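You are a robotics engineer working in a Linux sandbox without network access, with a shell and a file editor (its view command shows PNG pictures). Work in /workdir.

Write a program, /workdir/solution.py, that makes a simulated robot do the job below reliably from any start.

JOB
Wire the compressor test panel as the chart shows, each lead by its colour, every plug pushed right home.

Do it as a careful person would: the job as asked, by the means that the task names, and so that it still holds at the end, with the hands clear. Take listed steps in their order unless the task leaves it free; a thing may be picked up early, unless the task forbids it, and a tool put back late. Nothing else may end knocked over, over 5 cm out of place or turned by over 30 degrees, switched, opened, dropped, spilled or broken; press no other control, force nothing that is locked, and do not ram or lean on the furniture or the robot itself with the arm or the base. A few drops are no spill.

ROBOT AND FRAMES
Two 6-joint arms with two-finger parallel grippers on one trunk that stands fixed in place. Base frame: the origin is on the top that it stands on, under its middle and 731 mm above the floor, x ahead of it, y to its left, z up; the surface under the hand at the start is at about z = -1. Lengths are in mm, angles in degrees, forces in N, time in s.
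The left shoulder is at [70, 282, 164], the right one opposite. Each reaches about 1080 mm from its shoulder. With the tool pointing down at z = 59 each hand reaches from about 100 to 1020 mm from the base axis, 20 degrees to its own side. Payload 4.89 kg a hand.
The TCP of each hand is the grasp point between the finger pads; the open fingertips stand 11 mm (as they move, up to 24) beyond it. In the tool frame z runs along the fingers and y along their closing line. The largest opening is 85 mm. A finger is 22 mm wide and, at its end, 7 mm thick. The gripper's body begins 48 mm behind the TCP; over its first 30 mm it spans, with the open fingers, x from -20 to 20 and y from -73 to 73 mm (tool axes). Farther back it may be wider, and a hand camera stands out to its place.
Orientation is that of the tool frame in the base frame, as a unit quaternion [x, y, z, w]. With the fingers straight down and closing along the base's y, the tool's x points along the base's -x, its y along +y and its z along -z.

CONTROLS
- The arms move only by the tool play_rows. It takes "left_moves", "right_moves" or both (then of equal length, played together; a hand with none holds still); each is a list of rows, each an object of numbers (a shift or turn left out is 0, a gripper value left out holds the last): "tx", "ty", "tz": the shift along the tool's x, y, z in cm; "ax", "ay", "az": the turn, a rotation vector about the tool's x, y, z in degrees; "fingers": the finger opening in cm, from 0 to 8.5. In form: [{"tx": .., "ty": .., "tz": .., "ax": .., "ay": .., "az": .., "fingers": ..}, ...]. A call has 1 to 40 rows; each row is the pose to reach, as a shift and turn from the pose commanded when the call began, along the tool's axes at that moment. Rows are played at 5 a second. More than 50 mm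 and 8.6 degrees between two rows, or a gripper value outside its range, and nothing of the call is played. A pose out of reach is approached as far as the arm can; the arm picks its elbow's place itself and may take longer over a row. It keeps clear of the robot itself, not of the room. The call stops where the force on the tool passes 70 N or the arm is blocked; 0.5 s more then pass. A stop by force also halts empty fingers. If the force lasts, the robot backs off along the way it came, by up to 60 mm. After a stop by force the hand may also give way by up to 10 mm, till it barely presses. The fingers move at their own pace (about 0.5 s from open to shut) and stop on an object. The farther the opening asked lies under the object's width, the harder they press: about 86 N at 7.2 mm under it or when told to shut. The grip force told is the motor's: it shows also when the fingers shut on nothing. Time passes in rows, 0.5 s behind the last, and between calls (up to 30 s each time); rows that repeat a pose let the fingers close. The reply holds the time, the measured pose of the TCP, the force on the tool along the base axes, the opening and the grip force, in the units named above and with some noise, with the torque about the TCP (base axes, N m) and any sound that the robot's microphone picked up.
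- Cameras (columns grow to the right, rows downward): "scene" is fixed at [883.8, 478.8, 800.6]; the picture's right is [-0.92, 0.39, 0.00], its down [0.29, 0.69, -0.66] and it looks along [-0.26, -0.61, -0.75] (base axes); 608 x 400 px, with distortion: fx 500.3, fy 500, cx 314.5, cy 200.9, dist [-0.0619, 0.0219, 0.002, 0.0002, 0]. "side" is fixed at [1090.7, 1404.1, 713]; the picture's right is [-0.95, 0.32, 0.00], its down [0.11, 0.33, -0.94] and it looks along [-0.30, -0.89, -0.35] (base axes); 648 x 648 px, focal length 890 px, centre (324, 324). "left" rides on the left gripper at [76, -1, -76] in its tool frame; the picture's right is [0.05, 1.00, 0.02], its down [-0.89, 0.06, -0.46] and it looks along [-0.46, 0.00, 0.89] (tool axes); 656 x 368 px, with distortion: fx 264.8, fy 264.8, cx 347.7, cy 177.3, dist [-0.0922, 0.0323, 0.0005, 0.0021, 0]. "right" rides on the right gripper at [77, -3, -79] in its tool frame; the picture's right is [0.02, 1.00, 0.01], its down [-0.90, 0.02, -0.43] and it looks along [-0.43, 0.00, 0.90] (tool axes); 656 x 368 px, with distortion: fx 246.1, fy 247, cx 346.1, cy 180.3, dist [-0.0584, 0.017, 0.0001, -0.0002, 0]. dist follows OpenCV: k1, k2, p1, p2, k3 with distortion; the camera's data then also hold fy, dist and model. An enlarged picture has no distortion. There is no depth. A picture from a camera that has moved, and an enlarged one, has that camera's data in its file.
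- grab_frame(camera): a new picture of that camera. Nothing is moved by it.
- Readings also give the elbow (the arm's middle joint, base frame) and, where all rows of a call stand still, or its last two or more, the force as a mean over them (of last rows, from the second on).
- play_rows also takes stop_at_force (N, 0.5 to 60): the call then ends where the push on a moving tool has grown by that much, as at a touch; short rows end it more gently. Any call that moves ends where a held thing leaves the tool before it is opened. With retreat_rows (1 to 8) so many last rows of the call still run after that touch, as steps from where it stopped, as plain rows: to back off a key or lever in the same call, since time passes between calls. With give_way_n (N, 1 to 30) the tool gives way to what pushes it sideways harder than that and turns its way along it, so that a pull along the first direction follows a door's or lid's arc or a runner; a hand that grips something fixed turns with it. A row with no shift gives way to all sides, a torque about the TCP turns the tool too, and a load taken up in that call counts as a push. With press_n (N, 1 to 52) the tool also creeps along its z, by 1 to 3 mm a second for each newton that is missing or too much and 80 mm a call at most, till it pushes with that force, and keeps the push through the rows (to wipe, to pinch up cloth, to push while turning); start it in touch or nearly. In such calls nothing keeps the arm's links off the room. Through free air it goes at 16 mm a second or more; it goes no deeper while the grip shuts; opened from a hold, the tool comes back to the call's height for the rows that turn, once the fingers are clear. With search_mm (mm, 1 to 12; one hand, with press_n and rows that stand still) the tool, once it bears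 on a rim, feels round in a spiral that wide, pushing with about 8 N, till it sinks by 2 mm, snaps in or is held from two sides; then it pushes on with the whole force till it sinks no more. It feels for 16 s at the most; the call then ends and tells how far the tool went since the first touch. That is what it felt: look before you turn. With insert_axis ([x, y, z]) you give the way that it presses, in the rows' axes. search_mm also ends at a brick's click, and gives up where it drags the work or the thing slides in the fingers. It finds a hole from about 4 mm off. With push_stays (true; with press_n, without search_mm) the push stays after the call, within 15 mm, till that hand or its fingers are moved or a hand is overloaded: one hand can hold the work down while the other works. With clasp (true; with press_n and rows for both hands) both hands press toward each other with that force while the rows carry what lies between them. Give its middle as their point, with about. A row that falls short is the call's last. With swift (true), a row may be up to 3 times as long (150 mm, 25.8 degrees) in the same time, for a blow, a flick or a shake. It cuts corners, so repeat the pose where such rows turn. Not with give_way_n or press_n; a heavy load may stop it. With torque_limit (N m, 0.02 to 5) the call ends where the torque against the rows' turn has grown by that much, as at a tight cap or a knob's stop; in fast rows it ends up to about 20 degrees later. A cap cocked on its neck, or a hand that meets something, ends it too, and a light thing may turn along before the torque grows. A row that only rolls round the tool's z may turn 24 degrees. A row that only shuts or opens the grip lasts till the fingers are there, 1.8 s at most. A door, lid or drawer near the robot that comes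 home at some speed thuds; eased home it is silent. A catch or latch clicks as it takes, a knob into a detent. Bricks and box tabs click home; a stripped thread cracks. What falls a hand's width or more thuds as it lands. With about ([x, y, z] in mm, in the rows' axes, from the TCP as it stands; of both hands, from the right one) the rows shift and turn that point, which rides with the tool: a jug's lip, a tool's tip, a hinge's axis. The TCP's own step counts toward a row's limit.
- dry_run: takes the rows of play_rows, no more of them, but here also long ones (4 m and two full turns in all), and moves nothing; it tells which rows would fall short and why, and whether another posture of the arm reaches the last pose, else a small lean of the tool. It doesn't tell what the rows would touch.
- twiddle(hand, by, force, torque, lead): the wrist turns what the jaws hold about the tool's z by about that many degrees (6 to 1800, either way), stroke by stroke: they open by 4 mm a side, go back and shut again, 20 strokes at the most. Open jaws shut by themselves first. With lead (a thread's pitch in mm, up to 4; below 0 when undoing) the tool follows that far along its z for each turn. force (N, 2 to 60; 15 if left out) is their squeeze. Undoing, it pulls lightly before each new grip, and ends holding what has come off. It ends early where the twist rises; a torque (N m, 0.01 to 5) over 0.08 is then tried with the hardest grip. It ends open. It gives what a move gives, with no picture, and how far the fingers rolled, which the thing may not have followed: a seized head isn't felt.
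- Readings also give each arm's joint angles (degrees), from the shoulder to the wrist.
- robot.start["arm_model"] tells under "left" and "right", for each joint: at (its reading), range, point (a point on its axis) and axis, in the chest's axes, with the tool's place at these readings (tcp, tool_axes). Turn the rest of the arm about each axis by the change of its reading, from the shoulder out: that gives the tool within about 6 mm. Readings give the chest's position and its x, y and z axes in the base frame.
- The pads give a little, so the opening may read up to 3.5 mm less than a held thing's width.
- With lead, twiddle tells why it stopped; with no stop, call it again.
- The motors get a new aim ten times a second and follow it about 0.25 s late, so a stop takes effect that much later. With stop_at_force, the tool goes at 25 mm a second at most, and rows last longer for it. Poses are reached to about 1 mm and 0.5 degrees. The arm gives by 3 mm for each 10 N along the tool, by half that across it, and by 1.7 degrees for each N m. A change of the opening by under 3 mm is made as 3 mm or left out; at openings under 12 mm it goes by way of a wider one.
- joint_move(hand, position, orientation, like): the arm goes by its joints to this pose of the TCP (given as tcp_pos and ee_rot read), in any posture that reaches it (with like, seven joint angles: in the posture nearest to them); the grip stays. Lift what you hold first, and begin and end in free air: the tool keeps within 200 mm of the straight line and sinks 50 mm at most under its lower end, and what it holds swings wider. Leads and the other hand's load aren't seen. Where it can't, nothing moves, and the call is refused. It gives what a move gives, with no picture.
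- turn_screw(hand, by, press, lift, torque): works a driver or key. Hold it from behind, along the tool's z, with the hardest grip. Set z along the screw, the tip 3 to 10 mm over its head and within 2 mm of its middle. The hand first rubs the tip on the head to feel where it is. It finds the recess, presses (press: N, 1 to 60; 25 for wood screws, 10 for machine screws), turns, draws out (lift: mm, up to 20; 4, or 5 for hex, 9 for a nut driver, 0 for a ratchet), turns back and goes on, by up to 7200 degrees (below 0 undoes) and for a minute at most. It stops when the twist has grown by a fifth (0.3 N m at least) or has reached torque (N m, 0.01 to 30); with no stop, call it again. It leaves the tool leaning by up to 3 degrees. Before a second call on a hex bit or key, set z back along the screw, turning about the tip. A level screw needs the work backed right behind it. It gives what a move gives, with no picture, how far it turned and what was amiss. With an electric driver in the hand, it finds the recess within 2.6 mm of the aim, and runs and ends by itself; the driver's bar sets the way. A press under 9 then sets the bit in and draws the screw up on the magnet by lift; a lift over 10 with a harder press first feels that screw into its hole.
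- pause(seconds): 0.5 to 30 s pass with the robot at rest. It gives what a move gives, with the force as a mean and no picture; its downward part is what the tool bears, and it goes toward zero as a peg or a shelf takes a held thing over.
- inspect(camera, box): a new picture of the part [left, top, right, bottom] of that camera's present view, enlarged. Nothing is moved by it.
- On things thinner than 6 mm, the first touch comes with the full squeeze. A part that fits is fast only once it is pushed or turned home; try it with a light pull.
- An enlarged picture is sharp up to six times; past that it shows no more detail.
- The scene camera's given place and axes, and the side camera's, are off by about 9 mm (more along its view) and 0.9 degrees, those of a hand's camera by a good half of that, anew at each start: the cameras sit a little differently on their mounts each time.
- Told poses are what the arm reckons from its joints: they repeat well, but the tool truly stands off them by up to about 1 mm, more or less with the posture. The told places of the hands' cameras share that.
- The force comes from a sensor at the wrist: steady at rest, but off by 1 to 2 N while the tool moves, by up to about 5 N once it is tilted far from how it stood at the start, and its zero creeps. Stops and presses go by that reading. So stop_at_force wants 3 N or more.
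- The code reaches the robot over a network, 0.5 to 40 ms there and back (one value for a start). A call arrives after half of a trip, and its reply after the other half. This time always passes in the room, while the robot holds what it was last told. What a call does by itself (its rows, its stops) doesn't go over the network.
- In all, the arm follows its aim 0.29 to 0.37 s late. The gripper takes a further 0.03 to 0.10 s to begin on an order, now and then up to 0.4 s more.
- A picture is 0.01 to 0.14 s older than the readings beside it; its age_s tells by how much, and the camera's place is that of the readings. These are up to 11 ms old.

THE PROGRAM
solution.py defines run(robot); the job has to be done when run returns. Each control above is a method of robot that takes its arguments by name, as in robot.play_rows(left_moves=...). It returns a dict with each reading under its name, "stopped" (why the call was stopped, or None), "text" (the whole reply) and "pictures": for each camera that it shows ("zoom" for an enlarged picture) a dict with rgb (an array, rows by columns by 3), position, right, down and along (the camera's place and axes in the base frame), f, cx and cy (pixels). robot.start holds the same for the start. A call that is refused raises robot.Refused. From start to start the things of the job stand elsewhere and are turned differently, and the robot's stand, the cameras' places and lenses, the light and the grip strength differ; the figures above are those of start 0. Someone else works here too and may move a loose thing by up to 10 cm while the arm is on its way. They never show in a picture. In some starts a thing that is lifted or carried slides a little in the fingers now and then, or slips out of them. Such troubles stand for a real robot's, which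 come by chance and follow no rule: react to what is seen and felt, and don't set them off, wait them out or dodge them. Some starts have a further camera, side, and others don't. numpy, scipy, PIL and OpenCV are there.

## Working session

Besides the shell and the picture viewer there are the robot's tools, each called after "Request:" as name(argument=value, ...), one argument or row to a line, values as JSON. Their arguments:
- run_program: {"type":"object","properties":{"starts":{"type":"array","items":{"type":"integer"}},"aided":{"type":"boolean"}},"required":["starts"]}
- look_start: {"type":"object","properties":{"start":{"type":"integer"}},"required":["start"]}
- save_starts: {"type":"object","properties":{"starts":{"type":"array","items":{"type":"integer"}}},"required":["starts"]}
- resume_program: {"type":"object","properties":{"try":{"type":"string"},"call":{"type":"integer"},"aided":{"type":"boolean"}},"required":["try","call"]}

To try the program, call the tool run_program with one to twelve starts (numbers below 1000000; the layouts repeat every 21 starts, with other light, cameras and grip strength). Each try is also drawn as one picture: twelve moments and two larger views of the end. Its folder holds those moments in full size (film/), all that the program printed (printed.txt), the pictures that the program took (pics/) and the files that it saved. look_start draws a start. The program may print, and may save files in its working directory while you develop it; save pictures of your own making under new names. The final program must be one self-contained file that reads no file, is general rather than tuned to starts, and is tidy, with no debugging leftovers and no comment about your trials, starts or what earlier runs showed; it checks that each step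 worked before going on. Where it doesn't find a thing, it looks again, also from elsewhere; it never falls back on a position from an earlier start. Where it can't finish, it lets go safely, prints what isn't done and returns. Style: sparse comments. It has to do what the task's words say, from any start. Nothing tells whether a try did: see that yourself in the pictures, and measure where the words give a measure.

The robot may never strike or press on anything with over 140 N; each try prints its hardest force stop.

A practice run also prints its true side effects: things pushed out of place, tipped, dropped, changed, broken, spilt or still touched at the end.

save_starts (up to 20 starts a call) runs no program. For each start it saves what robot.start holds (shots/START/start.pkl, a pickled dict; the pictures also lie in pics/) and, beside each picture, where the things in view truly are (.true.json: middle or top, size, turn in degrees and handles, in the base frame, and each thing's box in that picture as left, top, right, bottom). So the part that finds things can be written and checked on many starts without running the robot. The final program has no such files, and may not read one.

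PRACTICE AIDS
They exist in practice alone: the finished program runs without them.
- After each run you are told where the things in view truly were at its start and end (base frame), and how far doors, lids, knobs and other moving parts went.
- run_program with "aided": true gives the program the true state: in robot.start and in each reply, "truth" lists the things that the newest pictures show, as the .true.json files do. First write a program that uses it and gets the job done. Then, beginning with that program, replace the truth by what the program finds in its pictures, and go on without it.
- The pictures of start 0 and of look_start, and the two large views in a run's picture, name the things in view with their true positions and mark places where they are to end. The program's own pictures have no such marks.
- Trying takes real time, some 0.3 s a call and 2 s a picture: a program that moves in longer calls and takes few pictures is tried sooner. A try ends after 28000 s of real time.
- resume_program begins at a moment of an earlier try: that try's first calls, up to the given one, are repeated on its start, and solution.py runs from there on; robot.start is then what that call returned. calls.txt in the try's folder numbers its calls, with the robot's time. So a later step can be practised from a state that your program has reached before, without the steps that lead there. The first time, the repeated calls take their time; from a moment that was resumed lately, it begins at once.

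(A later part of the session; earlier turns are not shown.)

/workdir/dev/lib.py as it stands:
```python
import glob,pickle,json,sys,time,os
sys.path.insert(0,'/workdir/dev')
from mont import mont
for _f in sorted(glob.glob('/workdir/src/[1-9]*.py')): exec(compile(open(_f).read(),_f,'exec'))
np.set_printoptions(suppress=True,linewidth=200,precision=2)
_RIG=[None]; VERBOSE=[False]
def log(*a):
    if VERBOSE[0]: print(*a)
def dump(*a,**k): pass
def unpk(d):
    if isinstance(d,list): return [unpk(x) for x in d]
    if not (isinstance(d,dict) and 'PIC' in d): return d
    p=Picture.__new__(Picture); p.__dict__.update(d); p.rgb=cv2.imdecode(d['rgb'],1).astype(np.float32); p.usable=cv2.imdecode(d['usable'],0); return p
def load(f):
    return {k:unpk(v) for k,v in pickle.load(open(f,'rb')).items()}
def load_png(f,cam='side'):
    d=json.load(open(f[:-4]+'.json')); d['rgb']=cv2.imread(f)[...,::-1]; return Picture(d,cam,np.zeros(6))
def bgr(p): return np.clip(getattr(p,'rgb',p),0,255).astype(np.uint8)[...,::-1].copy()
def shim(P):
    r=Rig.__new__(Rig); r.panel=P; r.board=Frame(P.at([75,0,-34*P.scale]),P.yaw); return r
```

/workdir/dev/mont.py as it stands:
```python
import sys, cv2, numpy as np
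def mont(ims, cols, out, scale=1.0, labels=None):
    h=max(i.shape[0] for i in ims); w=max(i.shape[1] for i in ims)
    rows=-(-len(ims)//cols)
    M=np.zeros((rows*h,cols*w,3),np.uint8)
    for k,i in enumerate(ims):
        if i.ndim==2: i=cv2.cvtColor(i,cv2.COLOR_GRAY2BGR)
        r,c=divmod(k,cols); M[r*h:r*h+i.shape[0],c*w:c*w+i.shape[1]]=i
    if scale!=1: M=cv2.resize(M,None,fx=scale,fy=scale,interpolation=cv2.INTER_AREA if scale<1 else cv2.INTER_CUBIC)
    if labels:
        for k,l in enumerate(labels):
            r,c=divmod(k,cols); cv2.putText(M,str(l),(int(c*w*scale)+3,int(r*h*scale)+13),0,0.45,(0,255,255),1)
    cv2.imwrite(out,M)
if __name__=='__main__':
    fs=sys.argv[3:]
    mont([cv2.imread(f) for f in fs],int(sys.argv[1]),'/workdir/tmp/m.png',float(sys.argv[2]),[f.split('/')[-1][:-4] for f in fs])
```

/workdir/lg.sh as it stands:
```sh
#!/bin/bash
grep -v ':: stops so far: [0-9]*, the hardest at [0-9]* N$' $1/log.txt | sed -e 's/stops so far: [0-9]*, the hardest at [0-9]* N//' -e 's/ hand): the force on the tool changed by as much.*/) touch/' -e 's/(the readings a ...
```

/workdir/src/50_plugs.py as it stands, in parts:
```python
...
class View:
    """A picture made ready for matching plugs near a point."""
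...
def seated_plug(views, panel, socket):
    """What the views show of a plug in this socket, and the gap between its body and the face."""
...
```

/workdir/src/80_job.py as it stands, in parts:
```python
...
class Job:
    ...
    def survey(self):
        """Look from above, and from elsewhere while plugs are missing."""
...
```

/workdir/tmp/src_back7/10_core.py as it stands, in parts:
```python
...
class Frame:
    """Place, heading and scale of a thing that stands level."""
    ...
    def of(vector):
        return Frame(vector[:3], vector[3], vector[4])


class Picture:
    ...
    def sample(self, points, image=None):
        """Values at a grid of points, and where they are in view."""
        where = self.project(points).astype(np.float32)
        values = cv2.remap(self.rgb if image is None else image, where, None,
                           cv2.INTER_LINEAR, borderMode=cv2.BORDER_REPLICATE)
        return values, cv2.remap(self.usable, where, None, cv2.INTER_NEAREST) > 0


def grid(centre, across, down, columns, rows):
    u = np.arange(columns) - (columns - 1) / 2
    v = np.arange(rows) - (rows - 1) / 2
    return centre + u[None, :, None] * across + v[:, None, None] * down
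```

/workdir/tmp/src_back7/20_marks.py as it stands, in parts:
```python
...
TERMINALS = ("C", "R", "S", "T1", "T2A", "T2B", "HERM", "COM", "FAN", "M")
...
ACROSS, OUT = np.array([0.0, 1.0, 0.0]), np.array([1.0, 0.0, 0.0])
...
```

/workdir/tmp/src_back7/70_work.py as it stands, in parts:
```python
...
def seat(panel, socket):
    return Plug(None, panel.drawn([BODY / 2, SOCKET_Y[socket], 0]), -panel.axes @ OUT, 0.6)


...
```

Request:
run_program(
  starts=[134,135,136,137,138,139,140,141,142,143,144,146],
)

```text
start 134: the program ran to its end; ended at 623 s after 319 calls; force stops 0; side effects: none; picture: runs/043_start134/film.png
truly, at the start (base frame, mm): black test lead middle [427.0, 139.0, 14.0]; black bullet plug middle [366.0, 62.0, 17.0], turned 100.0 degrees; black bullet plug middle [328.0, 121.0, 17.0], turned 106.0 degrees; red test lead middle [576.0, -99.0, 14.0]; red bullet plug middle [488.0, -150.0, 17.0], turned 115.0 degrees; red bullet plug middle [491.0, -124.0, 17.0], turned 128.0 degrees; yellow test lead middle [341.0, 186.0, 15.0]; yellow bullet plug middle [252.0, 189.0, 17.0], turned 106.0 degrees; yellow bullet plug middle [257.0, 142.0, 17.0], turned 124.0 degrees; blue test lead middle [537.0, 2.0, 14.0]; blue bullet plug middle [490.0, -60.0, 17.0], turned 122.0 degrees; blue bullet plug middle [452.0, -69.0, 17.0], turned 134.0 degrees; white test lead middle [475.0, 87.0, 17.0]; white bullet plug middle [418.0, 30.0, 17.0], turned 117.0 degrees; white bullet plug middle [425.0, -2.0, 18.0], turned 149.0 degrees; compressor test panel middle [309.0, -58.0, 45.0], turned 130.0 degrees
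truly, at the end (base frame, mm): black test lead middle [480.0, -47.0, 32.0]; black bullet plug middle [453.0, -154.0, 50.0], turned 132.0 degrees; black bullet plug middle [382.0, -69.0, 50.0], turned 129.0 degrees; red test lead middle [464.0, -28.0, 31.0]; red bullet plug middle [432.0, -131.0, 49.0], turned 130.0 degrees; red bullet plug middle [361.0, -46.0, 49.0], turned 130.0 degrees; yellow test lead middle [417.0, 5.0, 33.0]; yellow bullet plug middle [310.0, 15.0, 49.0], turned 130.0 degrees; yellow bullet plug middle [412.0, -107.0, 49.0], turned 130.0 degrees; blue test lead middle [382.0, 72.0, 29.0]; blue bullet plug middle [341.0, -22.0, 49.0], turned 129.0 degrees; blue bullet plug middle [290.0, 39.0, 49.0], turned 130.0 degrees; white test lead middle [317.0, 150.0, 31.0]; white bullet plug middle [270.0, 64.0, 49.0], turned 129.0 degrees; white bullet plug middle [239.0, 101.0, 49.0], turned 130.0 degrees; compressor test panel middle [309.0, -58.0, 45.0], turned 130.0 degrees
All plugs are home.

start 135: the program ran to its end; ended at 615 s after 309 calls; force stops 0; side effects: none; picture: runs/043_start135/film.png
truly, at the start (base frame, mm): black test lead middle [597.0, 12.0, 14.0]; black bullet plug middle [484.0, 27.0, 18.0], turned 64.0 degrees; black bullet plug middle [529.0, 54.0, 18.0], turned 66.0 degrees; red test lead middle [633.0, -218.0, 14.0]; red bullet plug middle [552.0, -245.0, 18.0], turned 91.0 degrees; red bullet plug middle [526.0, -228.0, 18.0], turned 94.0 degrees; yellow test lead middle [594.0, 153.0, 14.0]; yellow bullet plug middle [558.0, 142.0, 18.0], turned 85.0 degrees; yellow bullet plug middle [491.0, 81.0, 18.0], turned 150.0 degrees; blue test lead middle [603.0, -111.0, 14.0]; blue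 bullet plug middle [548.0, -180.0, 18.0], turned 152.0 degrees; blue bullet plug middle [504.0, -151.0, 18.0], turned 125.0 degrees; white test lead middle [617.0, -42.0, 14.0]; white bullet plug middle [528.0, -64.0, 18.0], turned 105.0 degrees; white bullet plug middle [512.0, -40.0, 18.0], turned 94.0 degrees; compressor test panel middle [420.0, -68.0, 49.0], turned 94.0 degrees
truly, at the end (base frame, mm): black test lead middle [572.0, -178.0, 31.0]; black bullet plug middle [487.0, -250.0, 54.0], turned 95.0 degrees; black bullet plug middle [477.0, -126.0, 54.0], turned 95.0 degrees; red test lead middle [570.0, -153.0, 31.0]; red bullet plug middle [484.0, -216.0, 54.0], turned 95.0 degrees; red bullet plug middle [475.0, -91.0, 53.0], turned 96.0 degrees; yellow test lead middle [554.0, -77.0, 38.0]; yellow bullet plug middle [468.0, -2.0, 53.0], turned -85.0 degrees; yellow bullet plug middle [481.0, -181.0, 54.0], turned 95.0 degrees; blue test lead middle [562.0, -5.0, 36.0]; blue bullet plug middle [466.0, 33.0, 54.0], turned -85.0 degrees; blue bullet plug middle [472.0, -56.0, 54.0], turned -85.0 degrees; white test lead middle [551.0, 104.0, 41.0]; white bullet plug middle [458.0, 123.0, 54.0], turned -85.0 degrees; white bullet plug middle [462.0, 68.0, 54.0], turned 95.0 degrees; compressor test panel middle [419.0, -68.0, 49.0], turned 94.0 degrees
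All plugs are home.

start 136: the program ran to its end; ended at 651 s after 328 calls; force stops 0; side effects: none; picture: runs/043_start136/film.png
truly, at the start (base frame, mm): black test lead middle [541.0, 97.0, 7.0]; black bullet plug middle [467.0, 26.0, 10.0], turned 137.0 degrees; black bullet plug middle [458.0, 64.0, 10.0], turned 137.0 degrees; red test lead middle [678.0, -188.0, 7.0]; red bullet plug middle [622.0, -235.0, 10.0], turned 90.0 degrees; red bullet plug middle [557.0, -195.0, 10.0], turned 106.0 degrees; yellow test lead middle [569.0, 202.0, 7.0]; yellow bullet plug middle [479.0, 147.0, 10.0], turned 120.0 degrees; yellow bullet plug middle [485.0, 181.0, 10.0], turned 112.0 degrees; blue test lead middle [653.0, -138.0, 9.0]; blue bullet plug middle [566.0, -173.0, 10.0], turned 94.0 degrees; blue bullet plug middle [551.0, -101.0, 10.0], turned 68.0 degrees; white test lead middle [603.0, 44.0, 7.0]; white bullet plug middle [535.0, -39.0, 10.0], turned 139.0 degrees; white bullet plug middle [520.0, 18.0, 10.0], turned 143.0 degrees; compressor test panel middle [420.0, -59.0, 38.0], turned 106.0 degrees
truly, at the end (base frame, mm): black test lead middle [580.0, -123.0, 33.0]; black bullet plug middle [480.0, -100.0, 43.0], turned -74.0 degrees; black bullet plug middle [510.0, -209.0, 43.0], turned 106.0 degrees; red test lead middle [562.0, -106.0, 23.0]; red bullet plug middle [472.0, -70.0, 43.0], turned 104.0 degrees; red bullet plug middle [502.0, -178.0, 43.0], turned 108.0 degrees; yellow test lead middle [556.0, -50.0, 24.0]; yellow bullet plug middle [493.0, -148.0, 43.0], turned 107.0 degrees; yellow bullet plug middle [450.0, 8.0, 43.0], turned 105.0 degrees; blue test lead middle [541.0, 22.0, 22.0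]; blue bullet plug middle [463.0, -40.0, 43.0], turned 105.0 degrees; blue bullet plug middle [441.0, 39.0, 43.0], turned 105.0 degrees; white test lead middle [517.0, 101.0, 25.0]; white bullet plug middle [432.0, 69.0, 43.0], turned 106.0 degrees; white bullet plug middle [419.0, 117.0, 44.0], turned 105.0 degrees; compressor test panel middle [418.0, -59.0, 38.0], turned 106.0 degrees
All plugs are home.

start 137: the program ran to its end; ended at 662 s after 328 calls; force stops 0; side effects: none; picture: runs/043_start137/film.png
truly, at the start (base frame, mm): black test lead middle [598.0, 44.0, 16.0]; black bullet plug middle [527.0, -20.0, 17.0], turned 125.0 degrees; black bullet plug middle [502.0, 21.0, 17.0], turned 94.0 degrees; red test lead middle [576.0, -348.0, 10.0]; red bullet plug middle [471.0, -310.0, 17.0], turned 65.0 degrees; red bullet plug middle [527.0, -285.0, 17.0], turned 30.0 degrees; yellow test lead middle [606.0, 72.0, 14.0]; yellow bullet plug middle [543.0, 80.0, 17.0], turned 44.0 degrees; yellow bullet plug middle [512.0, 54.0, 17.0], turned 100.0 degrees; blue test lead middle [598.0, -187.0, 16.0]; blue bullet plug middle [520.0, -192.0, 18.0], turned 61.0 degrees; blue bullet plug middle [502.0, -216.0, 17.0], turned 108.0 degrees; white test lead middle [558.0, -125.0, 14.0]; white bullet plug middle [461.0, -93.0, 17.0], turned 37.0 degrees; white bullet plug middle [488.0, -85.0, 17.0], turned 91.0 degrees; compressor test panel middle [392.0, -110.0, 44.0], turned 91.0 degrees
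truly, at the end (base frame, mm): black test lead middle [527.0, -207.0, 37.0]; black bullet plug middle [439.0, -164.0, 49.0], turned -88.0 degrees; black bullet plug middle [441.0, -274.0, 49.0], turned 92.0 degrees; red test lead middle [530.0, -180.0, 29.0]; red bullet plug middle [441.0, -243.0, 48.0], turned 93.0 degrees; red bullet plug middle [439.0, -133.0, 48.0], turned 88.0 degrees; yellow test lead middle [513.0, -124.0, 40.0]; yellow bullet plug middle [436.0, -53.0, 49.0], turned -90.0 degrees; yellow bullet plug middle [440.0, -212.0, 49.0], turned 92.0 degrees; blue test lead middle [527.0, -54.0, 40.0]; blue bullet plug middle [435.0, -22.0, 49.0], turned -88.0 degrees; blue bullet plug middle [437.0, -102.0, 49.0], turned 91.0 degrees; white test lead middle [520.0, 30.0, 29.0]; white bullet plug middle [433.0, 57.0, 49.0], turned 91.0 degrees; white bullet plug middle [434.0, 9.0, 49.0], turned 91.0 degrees; compressor test panel middle [390.0, -110.0, 44.0], turned 91.0 degrees
All plugs are home.

start 138: the program ran to its end; ended at 678 s after 346 calls; force stops 0; side effects: none; picture: runs/043_start138/film.png
truly, at the start (base frame, mm): black test lead middle [642.0, -140.0, 8.0]; black bullet plug middle [535.0, -139.0, 11.0], turned 92.0 degrees; black bullet plug middle [568.0, -84.0, 11.0], turned 75.0 degrees; red test lead middle [541.0, -417.0, 8.0]; red bullet plug middle [479.0, -371.0, 11.0], turned 46.0 degrees; red bullet plug middle [446.0, -379.0, 11.0], turned 40.0 degrees; yellow test lead middle [597.0, -51.0, 8.0]; yellow bullet plug middle [500.0, -8.0, 11.0], turned 62.0 degrees; yellow bullet plug middle [529.0, -2.0, 11.0], turned 69.0 degrees; blue test lead middle [582.0, -292.0, 8.0]; blue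 bullet plug middle [486.0, -277.0, 11.0], turned 87.0 degrees; blue bullet plug middle [494.0, -256.0, 11.0], turned 84.0 degrees; white test lead middle [616.0, -231.0, 8.0]; white bullet plug middle [500.0, -227.0, 11.0], turned 84.0 degrees; white bullet plug middle [567.0, -153.0, 11.0], turned 77.0 degrees; wiring chart middle [215.0, -94.0, 126.0], turned 78.0 degrees
truly, at the end (base frame, mm): black test lead middle [531.0, -301.0, 23.0]; black bullet plug middle [437.0, -346.0, 44.0], turned 86.0 degrees; black bullet plug middle [446.0, -233.0, 44.0], turned 86.0 degrees; red test lead middle [526.0, -268.0, 28.0]; red bullet plug middle [440.0, -314.0, 44.0], turned 85.0 degrees; red bullet plug middle [449.0, -200.0, 43.0], turned -95.0 degrees; yellow test lead middle [530.0, -204.0, 30.0]; yellow bullet plug middle [455.0, -119.0, 44.0], turned -90.0 degrees; yellow bullet plug middle [442.0, -282.0, 44.0], turned 87.0 degrees; blue test lead middle [535.0, -145.0, 28.0]; blue bullet plug middle [458.0, -87.0, 44.0], turned 85.0 degrees; blue bullet plug middle [451.0, -168.0, 44.0], turned 86.0 degrees; white test lead middle [553.0, -48.0, 25.0]; white bullet plug middle [460.0, -55.0, 44.0], turned 85.0 degrees; white bullet plug middle [465.0, -4.0, 44.0], turned 86.0 degrees; compressor test panel middle [402.0, -172.0, 39.0], turned 85.0 degrees
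All plugs are home.

start 139: the program ran to its end; ended at 625 s after 319 calls; force stops 0; side effects: none; picture: runs/043_start139/film.png
truly, at the start (base frame, mm): black test lead middle [610.0, -90.0, 10.0]; black bullet plug middle [517.0, -97.0, 13.0], turned 68.0 degrees; black bullet plug middle [525.0, -44.0, 13.0], turned 113.0 degrees; red test lead middle [546.0, -347.0, 10.0]; red bullet plug middle [443.0, -342.0, 13.0], turned 75.0 degrees; red bullet plug middle [461.0, -323.0, 13.0], turned 87.0 degrees; yellow test lead middle [598.0, -29.0, 11.0]; yellow bullet plug middle [485.0, -5.0, 13.0], turned 87.0 degrees; yellow bullet plug middle [543.0, 22.0, 13.0], turned 71.0 degrees; blue test lead middle [563.0, -247.0, 10.0]; blue bullet plug middle [464.0, -250.0, 13.0], turned 76.0 degrees; blue bullet plug middle [472.0, -229.0, 13.0], turned 87.0 degrees; white test lead middle [557.0, -175.0, 10.0]; white bullet plug middle [459.0, -141.0, 13.0], turned 50.0 degrees; white bullet plug middle [484.0, -135.0, 13.0], turned 83.0 degrees; compressor test panel middle [385.0, -146.0, 40.0], turned 83.0 degrees
truly, at the end (base frame, mm): black test lead middle [510.0, -279.0, 28.0]; black bullet plug middle [414.0, -317.0, 45.0], turned 84.0 degrees; black bullet plug middle [426.0, -206.0, 45.0], turned 85.0 degrees; red test lead middle [514.0, -244.0, 27.0]; red bullet plug middle [418.0, -286.0, 45.0], turned 85.0 degrees; red bullet plug middle [429.0, -176.0, 45.0], turned 84.0 degrees; yellow test lead middle [511.0, -180.0, 35.0]; yellow bullet plug middle [438.0, -96.0, 45.0], turned -95.0 degrees; yellow bullet plug middle [421.0, -255.0, 45.0], turned 85.0 degrees; blue test lead middle [527.0, -123.0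, 26.0]; blue bullet plug middle [433.0, -144.0, 45.0], turned 84.0 degrees; blue bullet plug middle [441.0, -65.0, 45.0], turned 84.0 degrees; white test lead middle [533.0, -24.0, 27.0]; white bullet plug middle [450.0, 15.0, 45.0], turned 84.0 degrees; white bullet plug middle [445.0, -33.0, 46.0], turned 84.0 degrees; wiring chart middle [201.0, -125.0, 128.0], turned 83.0 degrees
All plugs are home.

start 140: the program ran to its end; ended at 647 s after 316 calls; force stops 0; side effects: none; picture: runs/043_start140/film.png
truly, at the start (base frame, mm): black test lead middle [667.0, 100.0, 11.0]; black bullet plug middle [564.0, 112.0, 15.0], turned 55.0 degrees; black bullet plug middle [592.0, 154.0, 15.0], turned 64.0 degrees; red test lead middle [618.0, -120.0, 11.0]; red bullet plug middle [572.0, -173.0, 15.0], turned 97.0 degrees; red bullet plug middle [491.0, -129.0, 15.0], turned 121.0 degrees; yellow test lead middle [647.0, 196.0, 11.0]; yellow bullet plug middle [521.0, 189.0, 15.0], turned 92.0 degrees; yellow bullet plug middle [598.0, 244.0, 15.0], turned 102.0 degrees; blue test lead middle [635.0, -45.0, 11.0]; blue bullet plug middle [574.0, -71.0, 15.0], turned 81.0 degrees; blue bullet plug middle [519.0, -62.0, 15.0], turned 127.0 degrees; white test lead middle [620.0, 37.0, 11.0]; white bullet plug middle [558.0, 35.0, 15.0], turned 41.0 degrees; white bullet plug middle [509.0, 91.0, 15.0], turned 66.0 degrees; compressor test panel middle [436.0, 39.0, 44.0], turned 86.0 degrees
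truly, at the end (base frame, mm): black test lead middle [572.0, -103.0, 37.0]; black bullet plug middle [491.0, -28.0, 49.0], turned 86.0 degrees; black bullet plug middle [483.0, -147.0, 49.0], turned -93.0 degrees; red test lead middle [566.0, -54.0, 30.0]; red bullet plug middle [493.0, 5.0, 49.0], turned 85.0 degrees; red bullet plug middle [484.0, -114.0, 49.0], turned 86.0 degrees; yellow test lead middle [577.0, 3.0, 27.0]; yellow bullet plug middle [487.0, -80.0, 49.0], turned 86.0 degrees; yellow bullet plug middle [501.0, 90.0, 49.0], turned 85.0 degrees; blue test lead middle [591.0, 74.0, 27.0]; blue bullet plug middle [496.0, 38.0, 49.0], turned 85.0 degrees; blue bullet plug middle [504.0, 124.0, 49.0], turned 86.0 degrees; white test lead middle [594.0, 185.0, 29.0]; white bullet plug middle [509.0, 209.0, 49.0], turned 85.0 degrees; white bullet plug middle [505.0, 158.0, 49.0], turned 86.0 degrees; compressor test panel middle [445.0, 35.0, 44.0], turned 86.0 degrees
All plugs are home.

start 141: the program ran to its end; ended at 679 s after 349 calls; force stops 0; side effects: none; picture: runs/043_start141/film.png
truly, at the start (base frame, mm): black test lead middle [611.0, -134.0, 7.0]; black bullet plug middle [517.0, -135.0, 11.0], turned 59.0 degrees; black bullet plug middle [536.0, -58.0, 11.0], turned 26.0 degrees; red test lead middle [557.0, -392.0, 7.0]; red bullet plug middle [498.0, -403.0, 11.0], turned 34.0 degrees; red bullet plug middle [448.0, -329.0, 11.0], turned 58.0 degrees; yellow test lead middle [582.0, -70.0, 10.0]; yellow bullet plug middle [489.0, -37.0, 11.0], turned 42.0 degrees; yellow bullet plug middle [514.0, -2.0, 11.0], turned 86.0 degrees; blue test lead middle [607.0, -257.0, 9.0]; blue bullet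 plug middle [531.0, -283.0, 11.0], turned 70.0 degrees; blue bullet plug middle [503.0, -261.0, 11.0], turned 120.0 degrees; white test lead middle [568.0, -186.0, 8.0]; white bullet plug middle [472.0, -193.0, 11.0], turned 55.0 degrees; white bullet plug middle [482.0, -117.0, 11.0], turned 89.0 degrees; compressor test panel middle [398.0, -175.0, 42.0], turned 81.0 degrees
truly, at the end (base frame, mm): black test lead middle [520.0, -326.0, 25.0]; black bullet plug middle [423.0, -370.0, 47.0], turned 82.0 degrees; black bullet plug middle [440.0, -245.0, 47.0], turned 83.0 degrees; red test lead middle [508.0, -282.0, 28.0]; red bullet plug middle [446.0, -210.0, 47.0], turned 82.0 degrees; red bullet plug middle [427.0, -334.0, 47.0], turned 82.0 degrees; yellow test lead middle [520.0, -223.0, 33.0]; yellow bullet plug middle [459.0, -121.0, 47.0], turned 80.0 degrees; yellow bullet plug middle [432.0, -300.0, 47.0], turned 82.0 degrees; blue test lead middle [543.0, -136.0, 32.0]; blue bullet plug middle [464.0, -86.0, 47.0], turned 65.0 degrees; blue bullet plug middle [451.0, -175.0, 47.0], turned 82.0 degrees; white test lead middle [566.0, -34.0, 36.0]; white bullet plug middle [478.0, 4.0, 48.0], turned -99.0 degrees; white bullet plug middle [470.0, -51.0, 47.0], turned 82.0 degrees; compressor test panel middle [396.0, -175.0, 42.0], turned 82.0 degrees
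All plugs are home.

start 142: the program ran to its end; ended at 617 s after 309 calls; force stops 0; side effects: none; picture: runs/043_start142/film.png
truly, at the start (base frame, mm): black test lead middle [629.0, 22.0, 7.0]; black bullet plug middle [542.0, 29.0, 9.0], turned 58.0 degrees; black bullet plug middle [535.0, 72.0, 9.0], turned 76.0 degrees; red test lead middle [625.0, -266.0, 4.0]; red bullet plug middle [529.0, -263.0, 9.0], turned 48.0 degrees; red bullet plug middle [544.0, -204.0, 8.0], turned 76.0 degrees; yellow test lead middle [587.0, 130.0, 5.0]; yellow bullet plug middle [501.0, 131.0, 9.0], turned 73.0 degrees; yellow bullet plug middle [484.0, 148.0, 9.0], turned 92.0 degrees; blue test lead middle [618.0, -142.0, 8.0]; blue bullet plug middle [555.0, -159.0, 8.0], turned 45.0 degrees; blue bullet plug middle [518.0, -168.0, 9.0], turned 127.0 degrees; white test lead middle [617.0, -39.0, 5.0]; white bullet plug middle [507.0, -93.0, 9.0], turned 112.0 degrees; white bullet plug middle [543.0, -23.0, 9.0], turned 94.0 degrees; compressor test panel middle [422.0, -76.0, 37.0], turned 99.0 degrees
truly, at the end (base frame, mm): black test lead middle [579.0, -171.0, 21.0]; black bullet plug middle [498.0, -238.0, 42.0], turned 100.0 degrees; black bullet plug middle [480.0, -125.0, 42.0], turned 98.0 degrees; red test lead middle [561.0, -140.0, 22.0]; red bullet plug middle [474.0, -93.0, 42.0], turned 98.0 degrees; red bullet plug middle [493.0, -206.0, 42.0], turned 101.0 degrees; yellow test lead middle [560.0, -79.0, 23.0]; yellow bullet plug middle [488.0, -175.0, 42.0], turned 100.0 degrees; yellow bullet plug middle [462.0, -12.0, 41.0], turned 99.0 degrees; blue test lead middle [547.0, -11.0, 23.0]; blue bullet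 plug middle [457.0, 20.0, 41.0], turned 98.0 degrees; blue bullet plug middle [469.0, -61.0, 42.0], turned 100.0 degrees; white test lead middle [539.0, 92.0, 24.0]; white bullet plug middle [451.0, 52.0, 42.0], turned 99.0 degrees; white bullet plug middle [443.0, 102.0, 42.0], turned 99.0 degrees; compressor test panel middle [422.0, -76.0, 37.0], turned 99.0 degrees
All plugs are home.

start 143: the program ran to its end; ended at 617 s after 324 calls; force stops 0; side effects: none; picture: runs/043_start143/film.png
truly, at the start (base frame, mm): black test lead middle [607.0, 57.0, 9.0]; black bullet plug middle [544.0, 7.0, 12.0], turned 108.0 degrees; black bullet plug middle [497.0, 35.0, 12.0], turned 100.0 degrees; red test lead middle [661.0, -266.0, 9.0]; red bullet plug middle [568.0, -268.0, 12.0], turned 84.0 degrees; red bullet plug middle [568.0, -228.0, 12.0], turned 69.0 degrees; yellow test lead middle [632.0, 130.0, 9.0]; yellow bullet plug middle [550.0, 88.0, 12.0], turned 103.0 degrees; yellow bullet plug middle [541.0, 115.0, 12.0], turned 79.0 degrees; blue test lead middle [611.0, -151.0, 9.0]; blue bullet plug middle [570.0, -179.0, 12.0], turned 68.0 degrees; blue bullet plug middle [494.0, -184.0, 12.0], turned 106.0 degrees; white test lead middle [615.0, -40.0, 9.0]; white bullet plug middle [532.0, -112.0, 12.0], turned 108.0 degrees; white bullet plug middle [544.0, -65.0, 12.0], turned 147.0 degrees; compressor test panel middle [413.0, -92.0, 39.0], turned 96.0 degrees
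truly, at the end (base frame, mm): black test lead middle [555.0, -187.0, 25.0]; black bullet plug middle [470.0, -249.0, 44.0], turned 97.0 degrees; black bullet plug middle [458.0, -141.0, 43.0], turned 96.0 degrees; red test lead middle [551.0, -154.0, 25.0]; red bullet plug middle [467.0, -218.0, 43.0], turned 96.0 degrees; red bullet plug middle [455.0, -111.0, 44.0], turned 95.0 degrees; yellow test lead middle [536.0, -94.0, 32.0]; yellow bullet plug middle [446.0, -33.0, 44.0], turned -84.0 degrees; yellow bullet plug middle [463.0, -188.0, 44.0], turned 97.0 degrees; blue test lead middle [532.0, -34.0, 26.0]; blue bullet plug middle [443.0, -3.0, 44.0], turned 95.0 degrees; blue bullet plug middle [452.0, -80.0, 44.0], turned 97.0 degrees; white test lead middle [524.0, 57.0, 25.0]; white bullet plug middle [435.0, 76.0, 44.0], turned 96.0 degrees; white bullet plug middle [440.0, 28.0, 44.0], turned 96.0 degrees; compressor test panel middle [406.0, -92.0, 39.0], turned 96.0 degrees
All plugs are home.

start 144: the program ran to its end; ended at 605 s after 317 calls; force stops 0; side effects: none; picture: runs/043_start144/film.png
truly, at the start (base frame, mm): black test lead middle [368.0, 171.0, 7.0]; black bullet plug middle [280.0, 105.0, 10.0], turned 126.0 degrees; black bullet plug middle [275.0, 179.0, 10.0], turned 100.0 degrees; red test lead middle [528.0, -51.0, 8.0]; red bullet plug middle [449.0, -68.0, 10.0], turned 96.0 degrees; red bullet plug middle [466.0, -137.0, 10.0], turned 135.0 degrees; yellow test lead middle [247.0, 272.0, 8.0]; yellow bullet plug middle [223.0, 170.0, 11.0], turned -171.0 degrees; yellow bullet plug middle [232.0, 197.0, 10.0], turned -168.0 degrees; blue test lead middle [496.0, -47.0, 9.0]; blue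 bullet plug middle [397.0, -85.0, 10.0], turned 94.0 degrees; blue bullet plug middle [408.0, -45.0, 10.0], turned 110.0 degrees; white test lead middle [428.0, 96.0, 7.0]; white bullet plug middle [331.0, 45.0, 10.0], turned 125.0 degrees; white bullet plug middle [342.0, 100.0, 10.0], turned 112.0 degrees; wiring job board middle [329.0, 46.0, -2.0], turned 132.0 degrees
truly, at the end (base frame, mm): black test lead middle [433.0, -33.0, 32.0]; black bullet plug middle [321.0, -40.0, 45.0], turned 131.0 degrees; black bullet plug middle [399.0, -128.0, 45.0], turned -48.0 degrees; red test lead middle [410.0, -4.0, 32.0]; red bullet plug middle [299.0, -14.0, 44.0], turned 134.0 degrees; red bullet plug middle [378.0, -103.0, 44.0], turned -49.0 degrees; yellow test lead middle [361.0, 31.0, 33.0]; yellow bullet plug middle [244.0, 49.0, 44.0], turned 131.0 degrees; yellow bullet plug middle [356.0, -78.0, 44.0], turned 134.0 degrees; blue test lead middle [310.0, 111.0, 24.0]; blue bullet plug middle [278.0, 10.0, 44.0], turned 131.0 degrees; blue bullet plug middle [222.0, 74.0, 44.0], turned 131.0 degrees; white test lead middle [249.0, 184.0, 25.0]; white bullet plug middle [200.0, 99.0, 44.0], turned 131.0 degrees; white bullet plug middle [166.0, 137.0, 44.0], turned 131.0 degrees; compressor test panel middle [245.0, -29.0, 39.0], turned 131.0 degrees
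All plugs are home.

start 146: the program ran to its end; ended at 832 s after 384 calls; force stops 0; side effects: none; picture: runs/043_start146/film.png
truly, at the start (base frame, mm): black test lead middle [621.0, -70.0, 11.0]; black bullet plug middle [511.0, -75.0, 14.0], turned 85.0 degrees; black bullet plug middle [547.0, -13.0, 14.0], turned 52.0 degrees; red test lead middle [589.0, -333.0, 11.0]; red bullet plug middle [503.0, -304.0, 14.0], turned 75.0 degrees; red bullet plug middle [490.0, -316.0, 14.0], turned 85.0 degrees; yellow test lead middle [618.0, 33.0, 11.0]; yellow bullet plug middle [519.0, 19.0, 14.0], turned 85.0 degrees; yellow bullet plug middle [522.0, 63.0, 14.0], turned 85.0 degrees; blue test lead middle [618.0, -307.0, 12.0]; blue bullet plug middle [523.0, -261.0, 14.0], turned 71.0 degrees; blue bullet plug middle [565.0, -234.0, 14.0], turned 33.0 degrees; white test lead middle [632.0, -159.0, 11.0]; white bullet plug middle [540.0, -171.0, 14.0], turned 89.0 degrees; white bullet plug middle [533.0, -121.0, 14.0], turned 87.0 degrees; compressor test panel middle [410.0, -140.0, 44.0], turned 85.0 degrees
truly, at the end (base frame, mm): black test lead middle [538.0, -269.0, 35.0]; black bullet plug middle [453.0, -204.0, 49.0], turned -95.0 degrees; black bullet plug middle [443.0, -326.0, 49.0], turned 85.0 degrees; red test lead middle [536.0, -250.0, 30.0]; red bullet plug middle [447.0, -292.0, 49.0], turned 86.0 degrees; red bullet plug middle [456.0, -170.0, 49.0], turned 86.0 degrees; yellow test lead middle [537.0, -174.0, 34.0]; yellow bullet plug middle [464.0, -82.0, 49.0], turned -93.0 degrees; yellow bullet plug middle [449.0, -258.0, 49.0], turned 86.0 degrees; blue test lead middle [555.0, -104.0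, 28.0]; blue bullet plug middle [460.0, -135.0, 49.0], turned 85.0 degrees; blue bullet plug middle [467.0, -47.0, 49.0], turned 85.0 degrees; white test lead middle [563.0, 4.0, 37.0]; white bullet plug middle [475.0, 41.0, 50.0], turned -95.0 degrees; white bullet plug middle [470.0, -13.0, 50.0], turned 85.0 degrees; compressor test panel middle [406.0, -138.0, 44.0], turned 85.0 degrees
Trying again: the fingers did not get hold of the red lead
All plugs are home.
```

```bash
cd /workdir; cp -r src tmp/src_back8; cd dev && python - <<'EOF'
from lib import *
f=sorted(glob.glob('/workdir/runs/043_start141/d*survey.pkl'))[-1]
d=load(f); P=Frame.of(d['panel']); vs=[View(v,m,P.scale) for v,m in zip(d['views'],d['mids'])]
for k in range(10):
    p,g=seated_plug(vs,P,k); print(TERMINALS[k],p.colour,round(p.score,2),round(g,1),(p.way@P.axes).round(2))
pt=seat(P,7).centre; ims=[]
for v in d['views']:
    if v.sample(pt[None,None])[1].all(): ims.append(bgr(v.sample(grid(pt+P.axes@OUT*15,P.axes@ACROSS*0.3,P.axes@OUT*0.3,440,360))[0]))
mont(ims[:3],3,'/workdir/tmp/m.png',1.0,['']*3)
EOF
ls ../runs/043_start141 | grep -v pkl; ls ../runs/043_start141/film
```

```text
C black 0.47 -0.3 [-1.    0.01  0.02]
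R red 0.62 -0.4 [-1.   -0.05 -0.03]
S yellow 0.62 -1.1 [-1.    0.04  0.07]
T1 black 0.46 -0.1 [-1.   -0.02 -0.04]
T2A red 0.62 -0.5 [-1.    0.02  0.06]
T2B blue 0.58 -0.7 [-1.    0.    0.04]
HERM yellow 0.68 -0.2 [-1.    0.02  0.04]
COM blue 0.67 -0.3 [-1.   -0.   -0.06]
FAN white 0.71 0.1 [-1.   -0.    0.04]
M white 0.71 0.7 [-1.    0.02 -0.07]
calls.txt
film
film.png
log.txt
pics
printed.txt
solution.py
00_0s.png
01_56s.png
02_77s.png
03_111s.png
04_149s.png
05_199s.png
06_239s.png
07_305s.png
08_380s.png
09_476s.png
10_557s.png
11_679s.png
```

View /workdir/tmp/m.png

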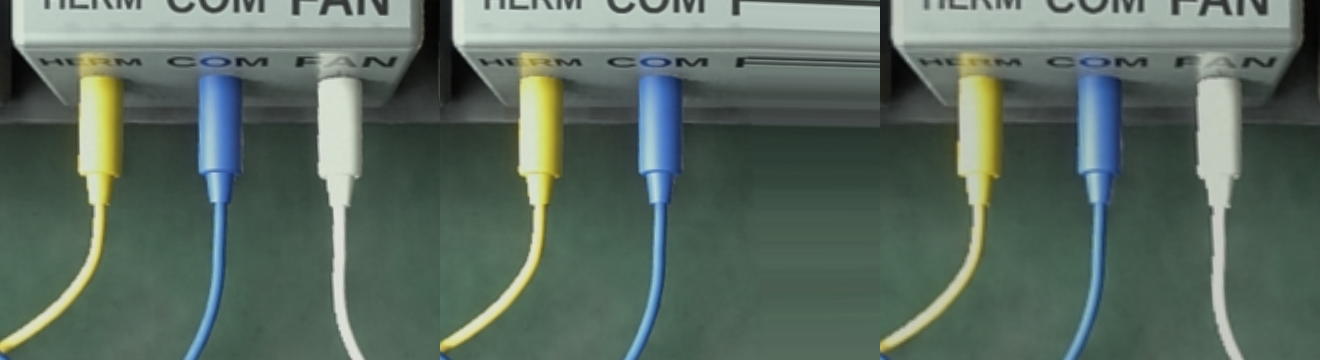

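```bash
cd /workdir && ./build.sh final && grep -n 'log(\|dump\|pickle\|truth\|open(\|_RIG\|#D\|press_n\|time\.' solution.py | grep -v 'np.log' ; awk 'length>120' solution.py | wc -l; python - <<'EOF'
import ast,re,builtins,collections
s=open('/workdir/solution.py').read(); t=ast.parse(s)
words=collections.Counter(re.findall(r'[A-Za-z_]\w*',s))
names=set()
for n in ast.walk(t):
    if isinstance(n,(ast.FunctionDef,ast.ClassDef)): names.add(n.name)
    if isinstance(n,ast.Name) and isinstance(n.ctx,ast.Store): names.add(n.id)
    if isinstance(n,ast.Attribute) and isinstance(n.ctx,ast.Store): names.add(n.attr)
    if isinstance(n,ast.arg): names.add(n.arg)
    if isinstance(n,ast.alias): names.add(n.asname or n.name)
print('used once',[n for n in names if words[n]==1])
print('undefined',{n.id for n in ast.walk(t) if isinstance(n,ast.Name) and isinstance(n.ctx,ast.Load)}-names-set(dir(builtins)))
for f in ast.walk(t):
    if isinstance(f,ast.FunctionDef):
        st={n.id for n in ast.walk(f) if isinstance(n,ast.Name) and isinstance(n.ctx,ast.Store)}|{a.arg for a in f.args.args}
        ld={n.id for n in ast.walk(f) if isinstance(n,ast.Name) and isinstance(n.ctx,ast.Load)}
        if st-ld-{'_','self'}: print(f.name,st-ld-{'_','self'})
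EOF
grep -n '#' solution.py; cat src/30_arm.py | head -70
```

```text
2071 solution.py
590:                self.track(hand, poses[first:first + chunk][-1], stopped or "press_n" in options)
0
used once ['linear_sum_assignment']
undefined {'problem'}
28:# ---------------------------------------------------------------- geometry
135:# ------------------------------------------------- the panel and the chart
136:# Panel frame: origin amid the sockets, x out of their face, y along the row.
137:# Chart frame: origin amid its top edge, x toward the reader.
324:# ------------------------------------------------------------ arm geometry
325:# A pose is (x, y, z, yaw, lean about base x, lean about base y).
391:        # The housings at the upper arm's ends are square.
454:# ----------------------------------------------------------------- motion
707:# ---------------------------------------------------------------- the plugs
834:    # Bright plugs keep their hue only at the rims; dark ones take on the hue of their neighbours.
1022:# ------------------------------------------------------- getting bearings
1189:# ------------------------------------------------------ poses for the work
1418:# ------------------------------------------------------- order of the work
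1419:# A lead is lifted clear by one plug, and its other plug is landed in a free lane: a strip
1420:# in front of the panel, named by its y. Leads that a wired loop would cover are parked first.
1532:# ------------------------------------------------------------------ the job
1579:    # looking
1620:        # Cables may hide a plug that is home, but it cannot leave without a pop.
1654:    # choosing
1723:    # handling
1799:        # Pads that shut above a plug's middle ride up on it.
2035:            # A plug that its cable pulls aside wedges between fingers that are only just open.


# ------------------------------------------------------------ arm geometry
# A pose is (x, y, z, yaw, lean about base x, lean about base y).

FINGER_BALLS = np.array([(0, side * y, z, radius) for side in (-1, 1) for y, z, radius in
                         ((7, 12, 15), (9, -8, 16), (20, -30, 21), (43, -62, 24), (12, -70, 30))], float)
HAND_BALLS = np.array([(85, 0, -103, 25), (52, 0, -118, 15), (-42, 0, -103, 26), (0, 0, -120, 43),
                       (0, 0, -155, 43), (0, 0, -190, 43), (0, 0, -228, 45), (0, 0, -262, 45),
                       *FINGER_BALLS])


def tool_axes(poses):
    zero = np.zeros_like(poses[..., 0])
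    lean = turn(np.stack([poses[..., 4], poses[..., 5], zero], -1))
    return lean @ turn(np.stack([zero, zero, poses[..., 3]], -1)) @ DOWN


def pose_of(position, axes):
    pivot = np.cross(-UP, axes[..., 2])
    lean = unit(pivot) * np.degrees(np.arctan2(norm(pivot), -axes[..., 2, 2]))[..., None]
    spin = turn(-lean) @ axes @ DOWN
    yaw = np.degrees(np.arctan2(spin[..., 1, :1], spin[..., 0, :1]))
    return np.concatenate([position, yaw, lean[..., :2]], -1)


class Arm:
    """Where the links are for given tool poses, elbow up and wrist forward."""

    def __init__(self, hand, start):
        model = start["arm_model"][hand]
        points = np.array(model["point"], float)
        self.side = SIDE[hand]
        inward = -self.side * np.array(model["axis"][1])
        offsets = (points - points[0]) @ inward
        flat = points - offsets[:, None] * inward
        self.base = points[0] + start["chest position"]
        self.shoulder_in, self.forearm_in, self.wrist_in = offsets[[1, 3, 5]]
        self.upper, self.fore = norm(flat[3] - flat[1]), norm(flat[4] - flat[3])
        self.link, self.tool = np.abs(np.array(model["axis"][5:7]) @ (model["tcp"] - points[5]))

    def posture(self, poses):
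        """Ball centres and radii, whether each pose is in reach, and the wrist's roll."""
        axes = tool_axes(poses)
        pointing = axes[:, :, 2]
        wrist = poses[:, :3] - self.tool * pointing
        out = wrist - self.base
        radius = np.maximum(norm(out[:, :2]), self.wrist_in + 1)
        heading = np.arctan2(out[:, 1], out[:, 0]) + self.side * np.arcsin(self.wrist_in / radius)
        ahead = np.stack([np.cos(heading), np.sin(heading), 0 * heading], 1)
        leftward = np.cross(UP, ahead)
        inward = -self.side * leftward
        hinge = np.cross(pointing, leftward)
        second = wrist - self.link * unit(hinge)
        first = second - (self.wrist_in - self.forearm_in) * inward
        run, rise = np.sum((first - self.base) * ahead, 1), first[:, 2] - self.base[2]
        span = np.hypot(run, rise)
        bend = (self.upper ** 2 + span ** 2 - self.fore ** 2) / (2 * self.upper * span)
        raised = np.arctan2(rise, run) + np.arccos(np.clip(bend, -1, 1))
        upper = self.upper * (np.cos(raised)[:, None] * ahead + np.sin(raised)[:, None] * UP)
        shoulder = self.base + self.shoulder_in * inward
        elbow = self.base + upper + self.forearm_in * inward
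        top, cap = shoulder + upper, 20 * inward
        collar, cuff = 80 * unit(upper), 80 * unit(first - elbow)
        links = [(self.base + 0 * cap, shoulder + cap, 4, 64, 64), (shoulder, shoulder + collar, 3, 62, 63),
                 (shoulder + 1.5 * collar, top - 1.5 * collar, 8, 47, 47), (top - collar, top, 3, 63, 63),
                 (elbow, top + cap, 4, 66, 66), (elbow + cuff / 2, elbow + cuff, 2, 62, 60),
                 (elbow + 1.5 * cuff - cap / 2, first + cuff / 6 - cap / 4, 9, 60, 63), (first, second, 5, 44, 44),
                 (second - 20 * unit(hinge), wrist, 5, 44, 44), (wrist - 20 * pointing, wrist, 1, 45, 45)]
        # The housings at the upper arm's ends are square.
```

```bash
cd /workdir && for r in runs/043* runs/042*; do echo "$(basename $r) $(./lg.sh $r 200 | grep -c 'snap') $(./lg.sh $r 110 | grep '::' | grep -v 'snap' | cut -d' ' -f3- | sort | uniq -c | tr '\n' ';' | tr -s ' ') $(grep -c 'AGAIN' $r/log.txt)A $(grep -c ' pull' $r/log.txt)P $(grep -c 'cannot' $r/log.txt)C $(grep -c 'caught' $r/log.txt)T"; done
```

```text
043_start134 10  2 stopped in row 4 (left) touch; 0A 0P 0C 0T
043_start135 10  0A 0P 0C 0T
043_start136 10  0A 0P 0C 0T
043_start137 10  0A 0P 0C 0T
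043_start138 10  0A 0P 0C 0T
043_start139 10  1 the right upper arm leant on something, up to 6 N; 0A 0P 0C 0T
043_start140 10  0A 0P 0C 0T
043_start141 10  122 hardest press of base, trunk or arm so far: 32 N; 1 hardest press of base, trunk or arm so far: 32 N stopped in row 4 (left) touch; 1 stopped in row 5 (left) touch; 1 the left upper arm leant on something, up to 11 N; 1 the left upper arm leant on something, up to 21 N; 2 the left upper arm leant on something, up to 32 N hardest press of base, trunk or arm so far: 32 N; 0A 1P 1C 0T
043_start142 10  0A 0P 0C 0T
043_start143 10  0A 0P 0C 0T
043_start144 10  0A 0P 0C 0T
043_start146 10  1 stopped in row 4 (left) touch; 0A 0P 0C 0T
042_start106 10  0A 0P 1C 0T
042_start108 10  0A 0P 0C 0T
042_start124 10  0A 0P 0C 0T
042_start125 10  0A 0P 1C 0T
042_start126 10  1 stopped in row 3 (left) touch; 0A 0P 0C 0T
042_start127 10  1 stopped in row 4 (left) touch; 0A 0P 0C 0T
042_start128 10  0A 0P 0C 0T
042_start129 10  0A 0P 0C 0T
042_start130 10  0A 0P 0C 0T
042_start131 10  1 stopped in row 4 (left) touch; 0A 0P 0C 0T
042_start132 10  0A 0P 0C 0T
042_start133 10  0A 0P 0C 0T
```

```bash
cd /workdir && grep -H 'leant on' runs/02[7-9]*/log.txt runs/03*/log.txt runs/04*/log.txt | sed -e 's/hardest press.*//' -e 's/stops so far.*//' | cut -c6-140; ./lg.sh runs/043_start141 170 | grep -v ':: hardest press of base, trunk or arm so far: 32 N *$' | grep -B12 -A8 'leant on' | grep -v ' push ' | cut -c1-160; sed -n 70,130p src/30_arm.py
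```

```text
035_start54/log.txt:185.2 438   :: the left forearm leant on something, up to 12 N heard: snap
035_start54/log.txt:187.8 444   :: the right forearm leant on something, up to 19 N
035_start54/log.txt:325.1 790   :: the right forearm leant on something, up to 16 N stopped in row 5 (left hand): the arm was blocked (
035_start54/log.txt:326.0 794   :: the right forearm leant on something, up to 5 N
037_start76/log.txt:178.3 448   :: the right upper arm leant on something, up to 5 N
037_start76/log.txt:236.2 590   :: the right forearm leant on something, up to 35 N stopped in row 6 (right hand): the arm was blocked 
037_start76/log.txt:243.2 614   :: the right forearm leant on something, up to 5 N
038_start97/log.txt:250.7 775   :: the right forearm leant on something, up to 6 N
038_start97/log.txt:252.0 778   :: the right forearm leant on something, up to 5 N
041_start118/log.txt:176.0 546   :: the right upper arm leant on something, up to 16 N
043_start139/log.txt:375.4 1129   :: the right upper arm leant on something, up to 6 N
043_start141/log.txt:268.1 846   :: the left upper arm leant on something, up to 21 N
043_start141/log.txt:269.8 854   :: the left upper arm leant on something, up to 11 N
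043_start141/log.txt:271.9 865   :: the left upper arm leant on something, up to 32 N 
043_start141/log.txt:273.5 873   :: the left upper arm leant on something, up to 32 N 
222.1 :: heard: snap
228.2 loose yel0.89(29,149,-35,-39) blu0.89(81,298,-47,22) blu0.85(81,349,-47,-29) yel0.83(49,187,-35,3) whi0.82(87,412,-47,60) whi0.77(80,461,-45,-5) bla0.72(7
228.2 grasp 973 black left 0 50.0 50.0 [ 72 57 -36] 0 plug 12.77 [-30 0 1] 20.67
240.1 close [('black', 0.73, 3), ('black', 0.72, 3), ('black', 0.72, 3), ('black', 0.73, 3), ('black', 0.33, 9)]
240.1 grasp 961 black left 0 50.0 50.0 [ 71 58 -33] 0 plug 5.83 [-29 0 1] 20.67
246.3 shut 9.77 [-0.1 -0.1 0. ]
246.3 hoist 135 135 0 False [[0, 0], [0, 0], [0, 0], [0, 0], [0, 0], [0, 0]]
266.7 back [-1.33 -0.45 -0.11] [-3.51 0.5 1.5 ] [-38 -32 -11]
266.7 held 0.8 [0.06 0. 0.04] 3.0 [-8 0 0]
266.7 local 3 [-1.26 2.37 0. -0.05 0. ]
268.1 :: the left upper arm leant on something, up to 21 N
269.8 :: the left upper arm leant on something, up to 11 N
270.9 pull [-0.49 -1.49 1.1 ]
271.9 :: the left upper arm leant on something, up to 32 N hardest press of base, trunk or arm so far: 32 N
271.9 chart 5 [ 1.56 -0.53 -0. 0. -0. ]
273.5 :: the left upper arm leant on something, up to 32 N hardest press of base, trunk or arm so far: 32 N
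273.5 way 1 16 [ 6.82 500. 35.92 500. -7. ]
281.4 back [-0.05 -0.18 -0.23] [0.3 0.04 1.5 ] [ 51 -51 -8]
281.4 held 0.8 [-0.01 0. -0.03] -0.3 [-8 -9 4]
281.4 local 3 [-1.13 2.66 0. 0.03 0. ]
286.6 :: heard: snap hardest press of base, trunk or arm so far: 32 N
        # The housings at the upper arm's ends are square.
        front, half = 49 * np.cross(leftward, unit(upper)), 49 * inward
        low, high = shoulder + 1.15 * collar + front, top - 1.15 * collar + front
        links += [(low - half, low + half, 6, 15, 15), (low - half - collar / 2, low + half - collar / 2, 5, 17, 17),
                  (high - half, high + half, 5, 16, 16), (high - half + collar / 4, top + front - half, 4, 16, 16)]
        balls = [a[:, None] + np.linspace(0, 1, n)[:, None] * (b - a)[:, None] for a, b, n, *_ in links]
        balls.append(poses[:, None, :3] + np.einsum("nij,kj->nki", axes, HAND_BALLS[:, :3]))
        radii = np.concatenate([np.linspace(a, b, n) for *_, n, a, b in links] + [HAND_BALLS[:, 3]])
        sideways = axes[:, :, 1]
        roll = np.degrees(np.arctan2(-np.sum(sideways * hinge, 1), np.sum(sideways * leftward, 1)))
        reachable = ((span > 170) & (span < self.upper + self.fore - 16) & (norm(hinge) > 0.5)
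                     & (radius > self.wrist_in + 90) & (raised < np.radians(140)))
        return np.concatenate(balls, 1), radii, reachable, roll


def finger_outline(opening):
    """Points on the fingers and their links, in the tool's frame."""
    heights, points = (0, 6, 12, 40, 47, 84, 97), []
    halves = np.r_[opening / 2 + np.array([7, 7, 14, 14, 30.5]), opening / 7 + np.array([61, 62])]
    for height in np.linspace(0, 97, 21):
        half = np.interp(height, heights, halves)
        for y in np.linspace(-half, half, 5):
            x = 11 if height < 40 else 17.5 if height > 62 and abs(y) < 26 else 13.5
            points += [(x, y, FINGERTIP - height), (-x, y, FINGERTIP - height)]
    return np.array(points)


def finger_soles(opening):
    """Points on the sides of the fingers that meet things on the way down, tips first."""
    profile = ((0.5, 0), (2.7, 0), (4.9, 0), (7, 0), (9.5, 8), (12, 10), (14, 12),
               (4, 25), (14, 25), (4, 40), (14, 40), (21, 44), (29, 47))
    return np.array([(x, side * (opening / 2 + y), FINGERTIP - height) for y, height in profile
                     for x in np.linspace(-11, 11, 7) for side in (-1, 1)])


def box_distance(points, low, high):
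    return norm(np.maximum(np.maximum(np.subtract(low, points), points - np.array(high)), 0))


def panel_distance(points, panel):
    drawn = panel.local(points) / panel.scale
    return panel.scale * np.min([box_distance(drawn, (-depth, y - half, -60), (0, y + half, PANEL_TOP))
                                 for y, half, depth in zip(BLOCK_Y, BLOCK_HALF, BLOCK_DEPTH)], 0)


def bin_distance(points, board):
    """Distance from the ground to the right of the board, where a bin stands."""
    return box_distance(board.local(points), (-225, -620, -20), (-50, -350, 110))


def mast_distance(points):
    """Distance from the leaning mast that stands between the arms."""
    return np.min([box_distance((points - [3, 0, 80]) @ rot("y", -13), (-40, -18, -80), (16, 18, 550)),
                   box_distance(points, (-100, -70, 0), (45, 70, 85)),
                   box_distance(points, (-150, 0, 100), (-55, 130, 260))], 0)


def chart_distance(points, chart):
    sheet = chart.local(points) @ np.stack([CHART_DOWN, ACROSS, np.cross(CHART_DOWN, ACROSS)], 1)
    size = np.array([CHART_LENGTH, CHART_HALF, 0]) * chart.scale
    return box_distance(sheet, (0, -size[1], -4), size)
```

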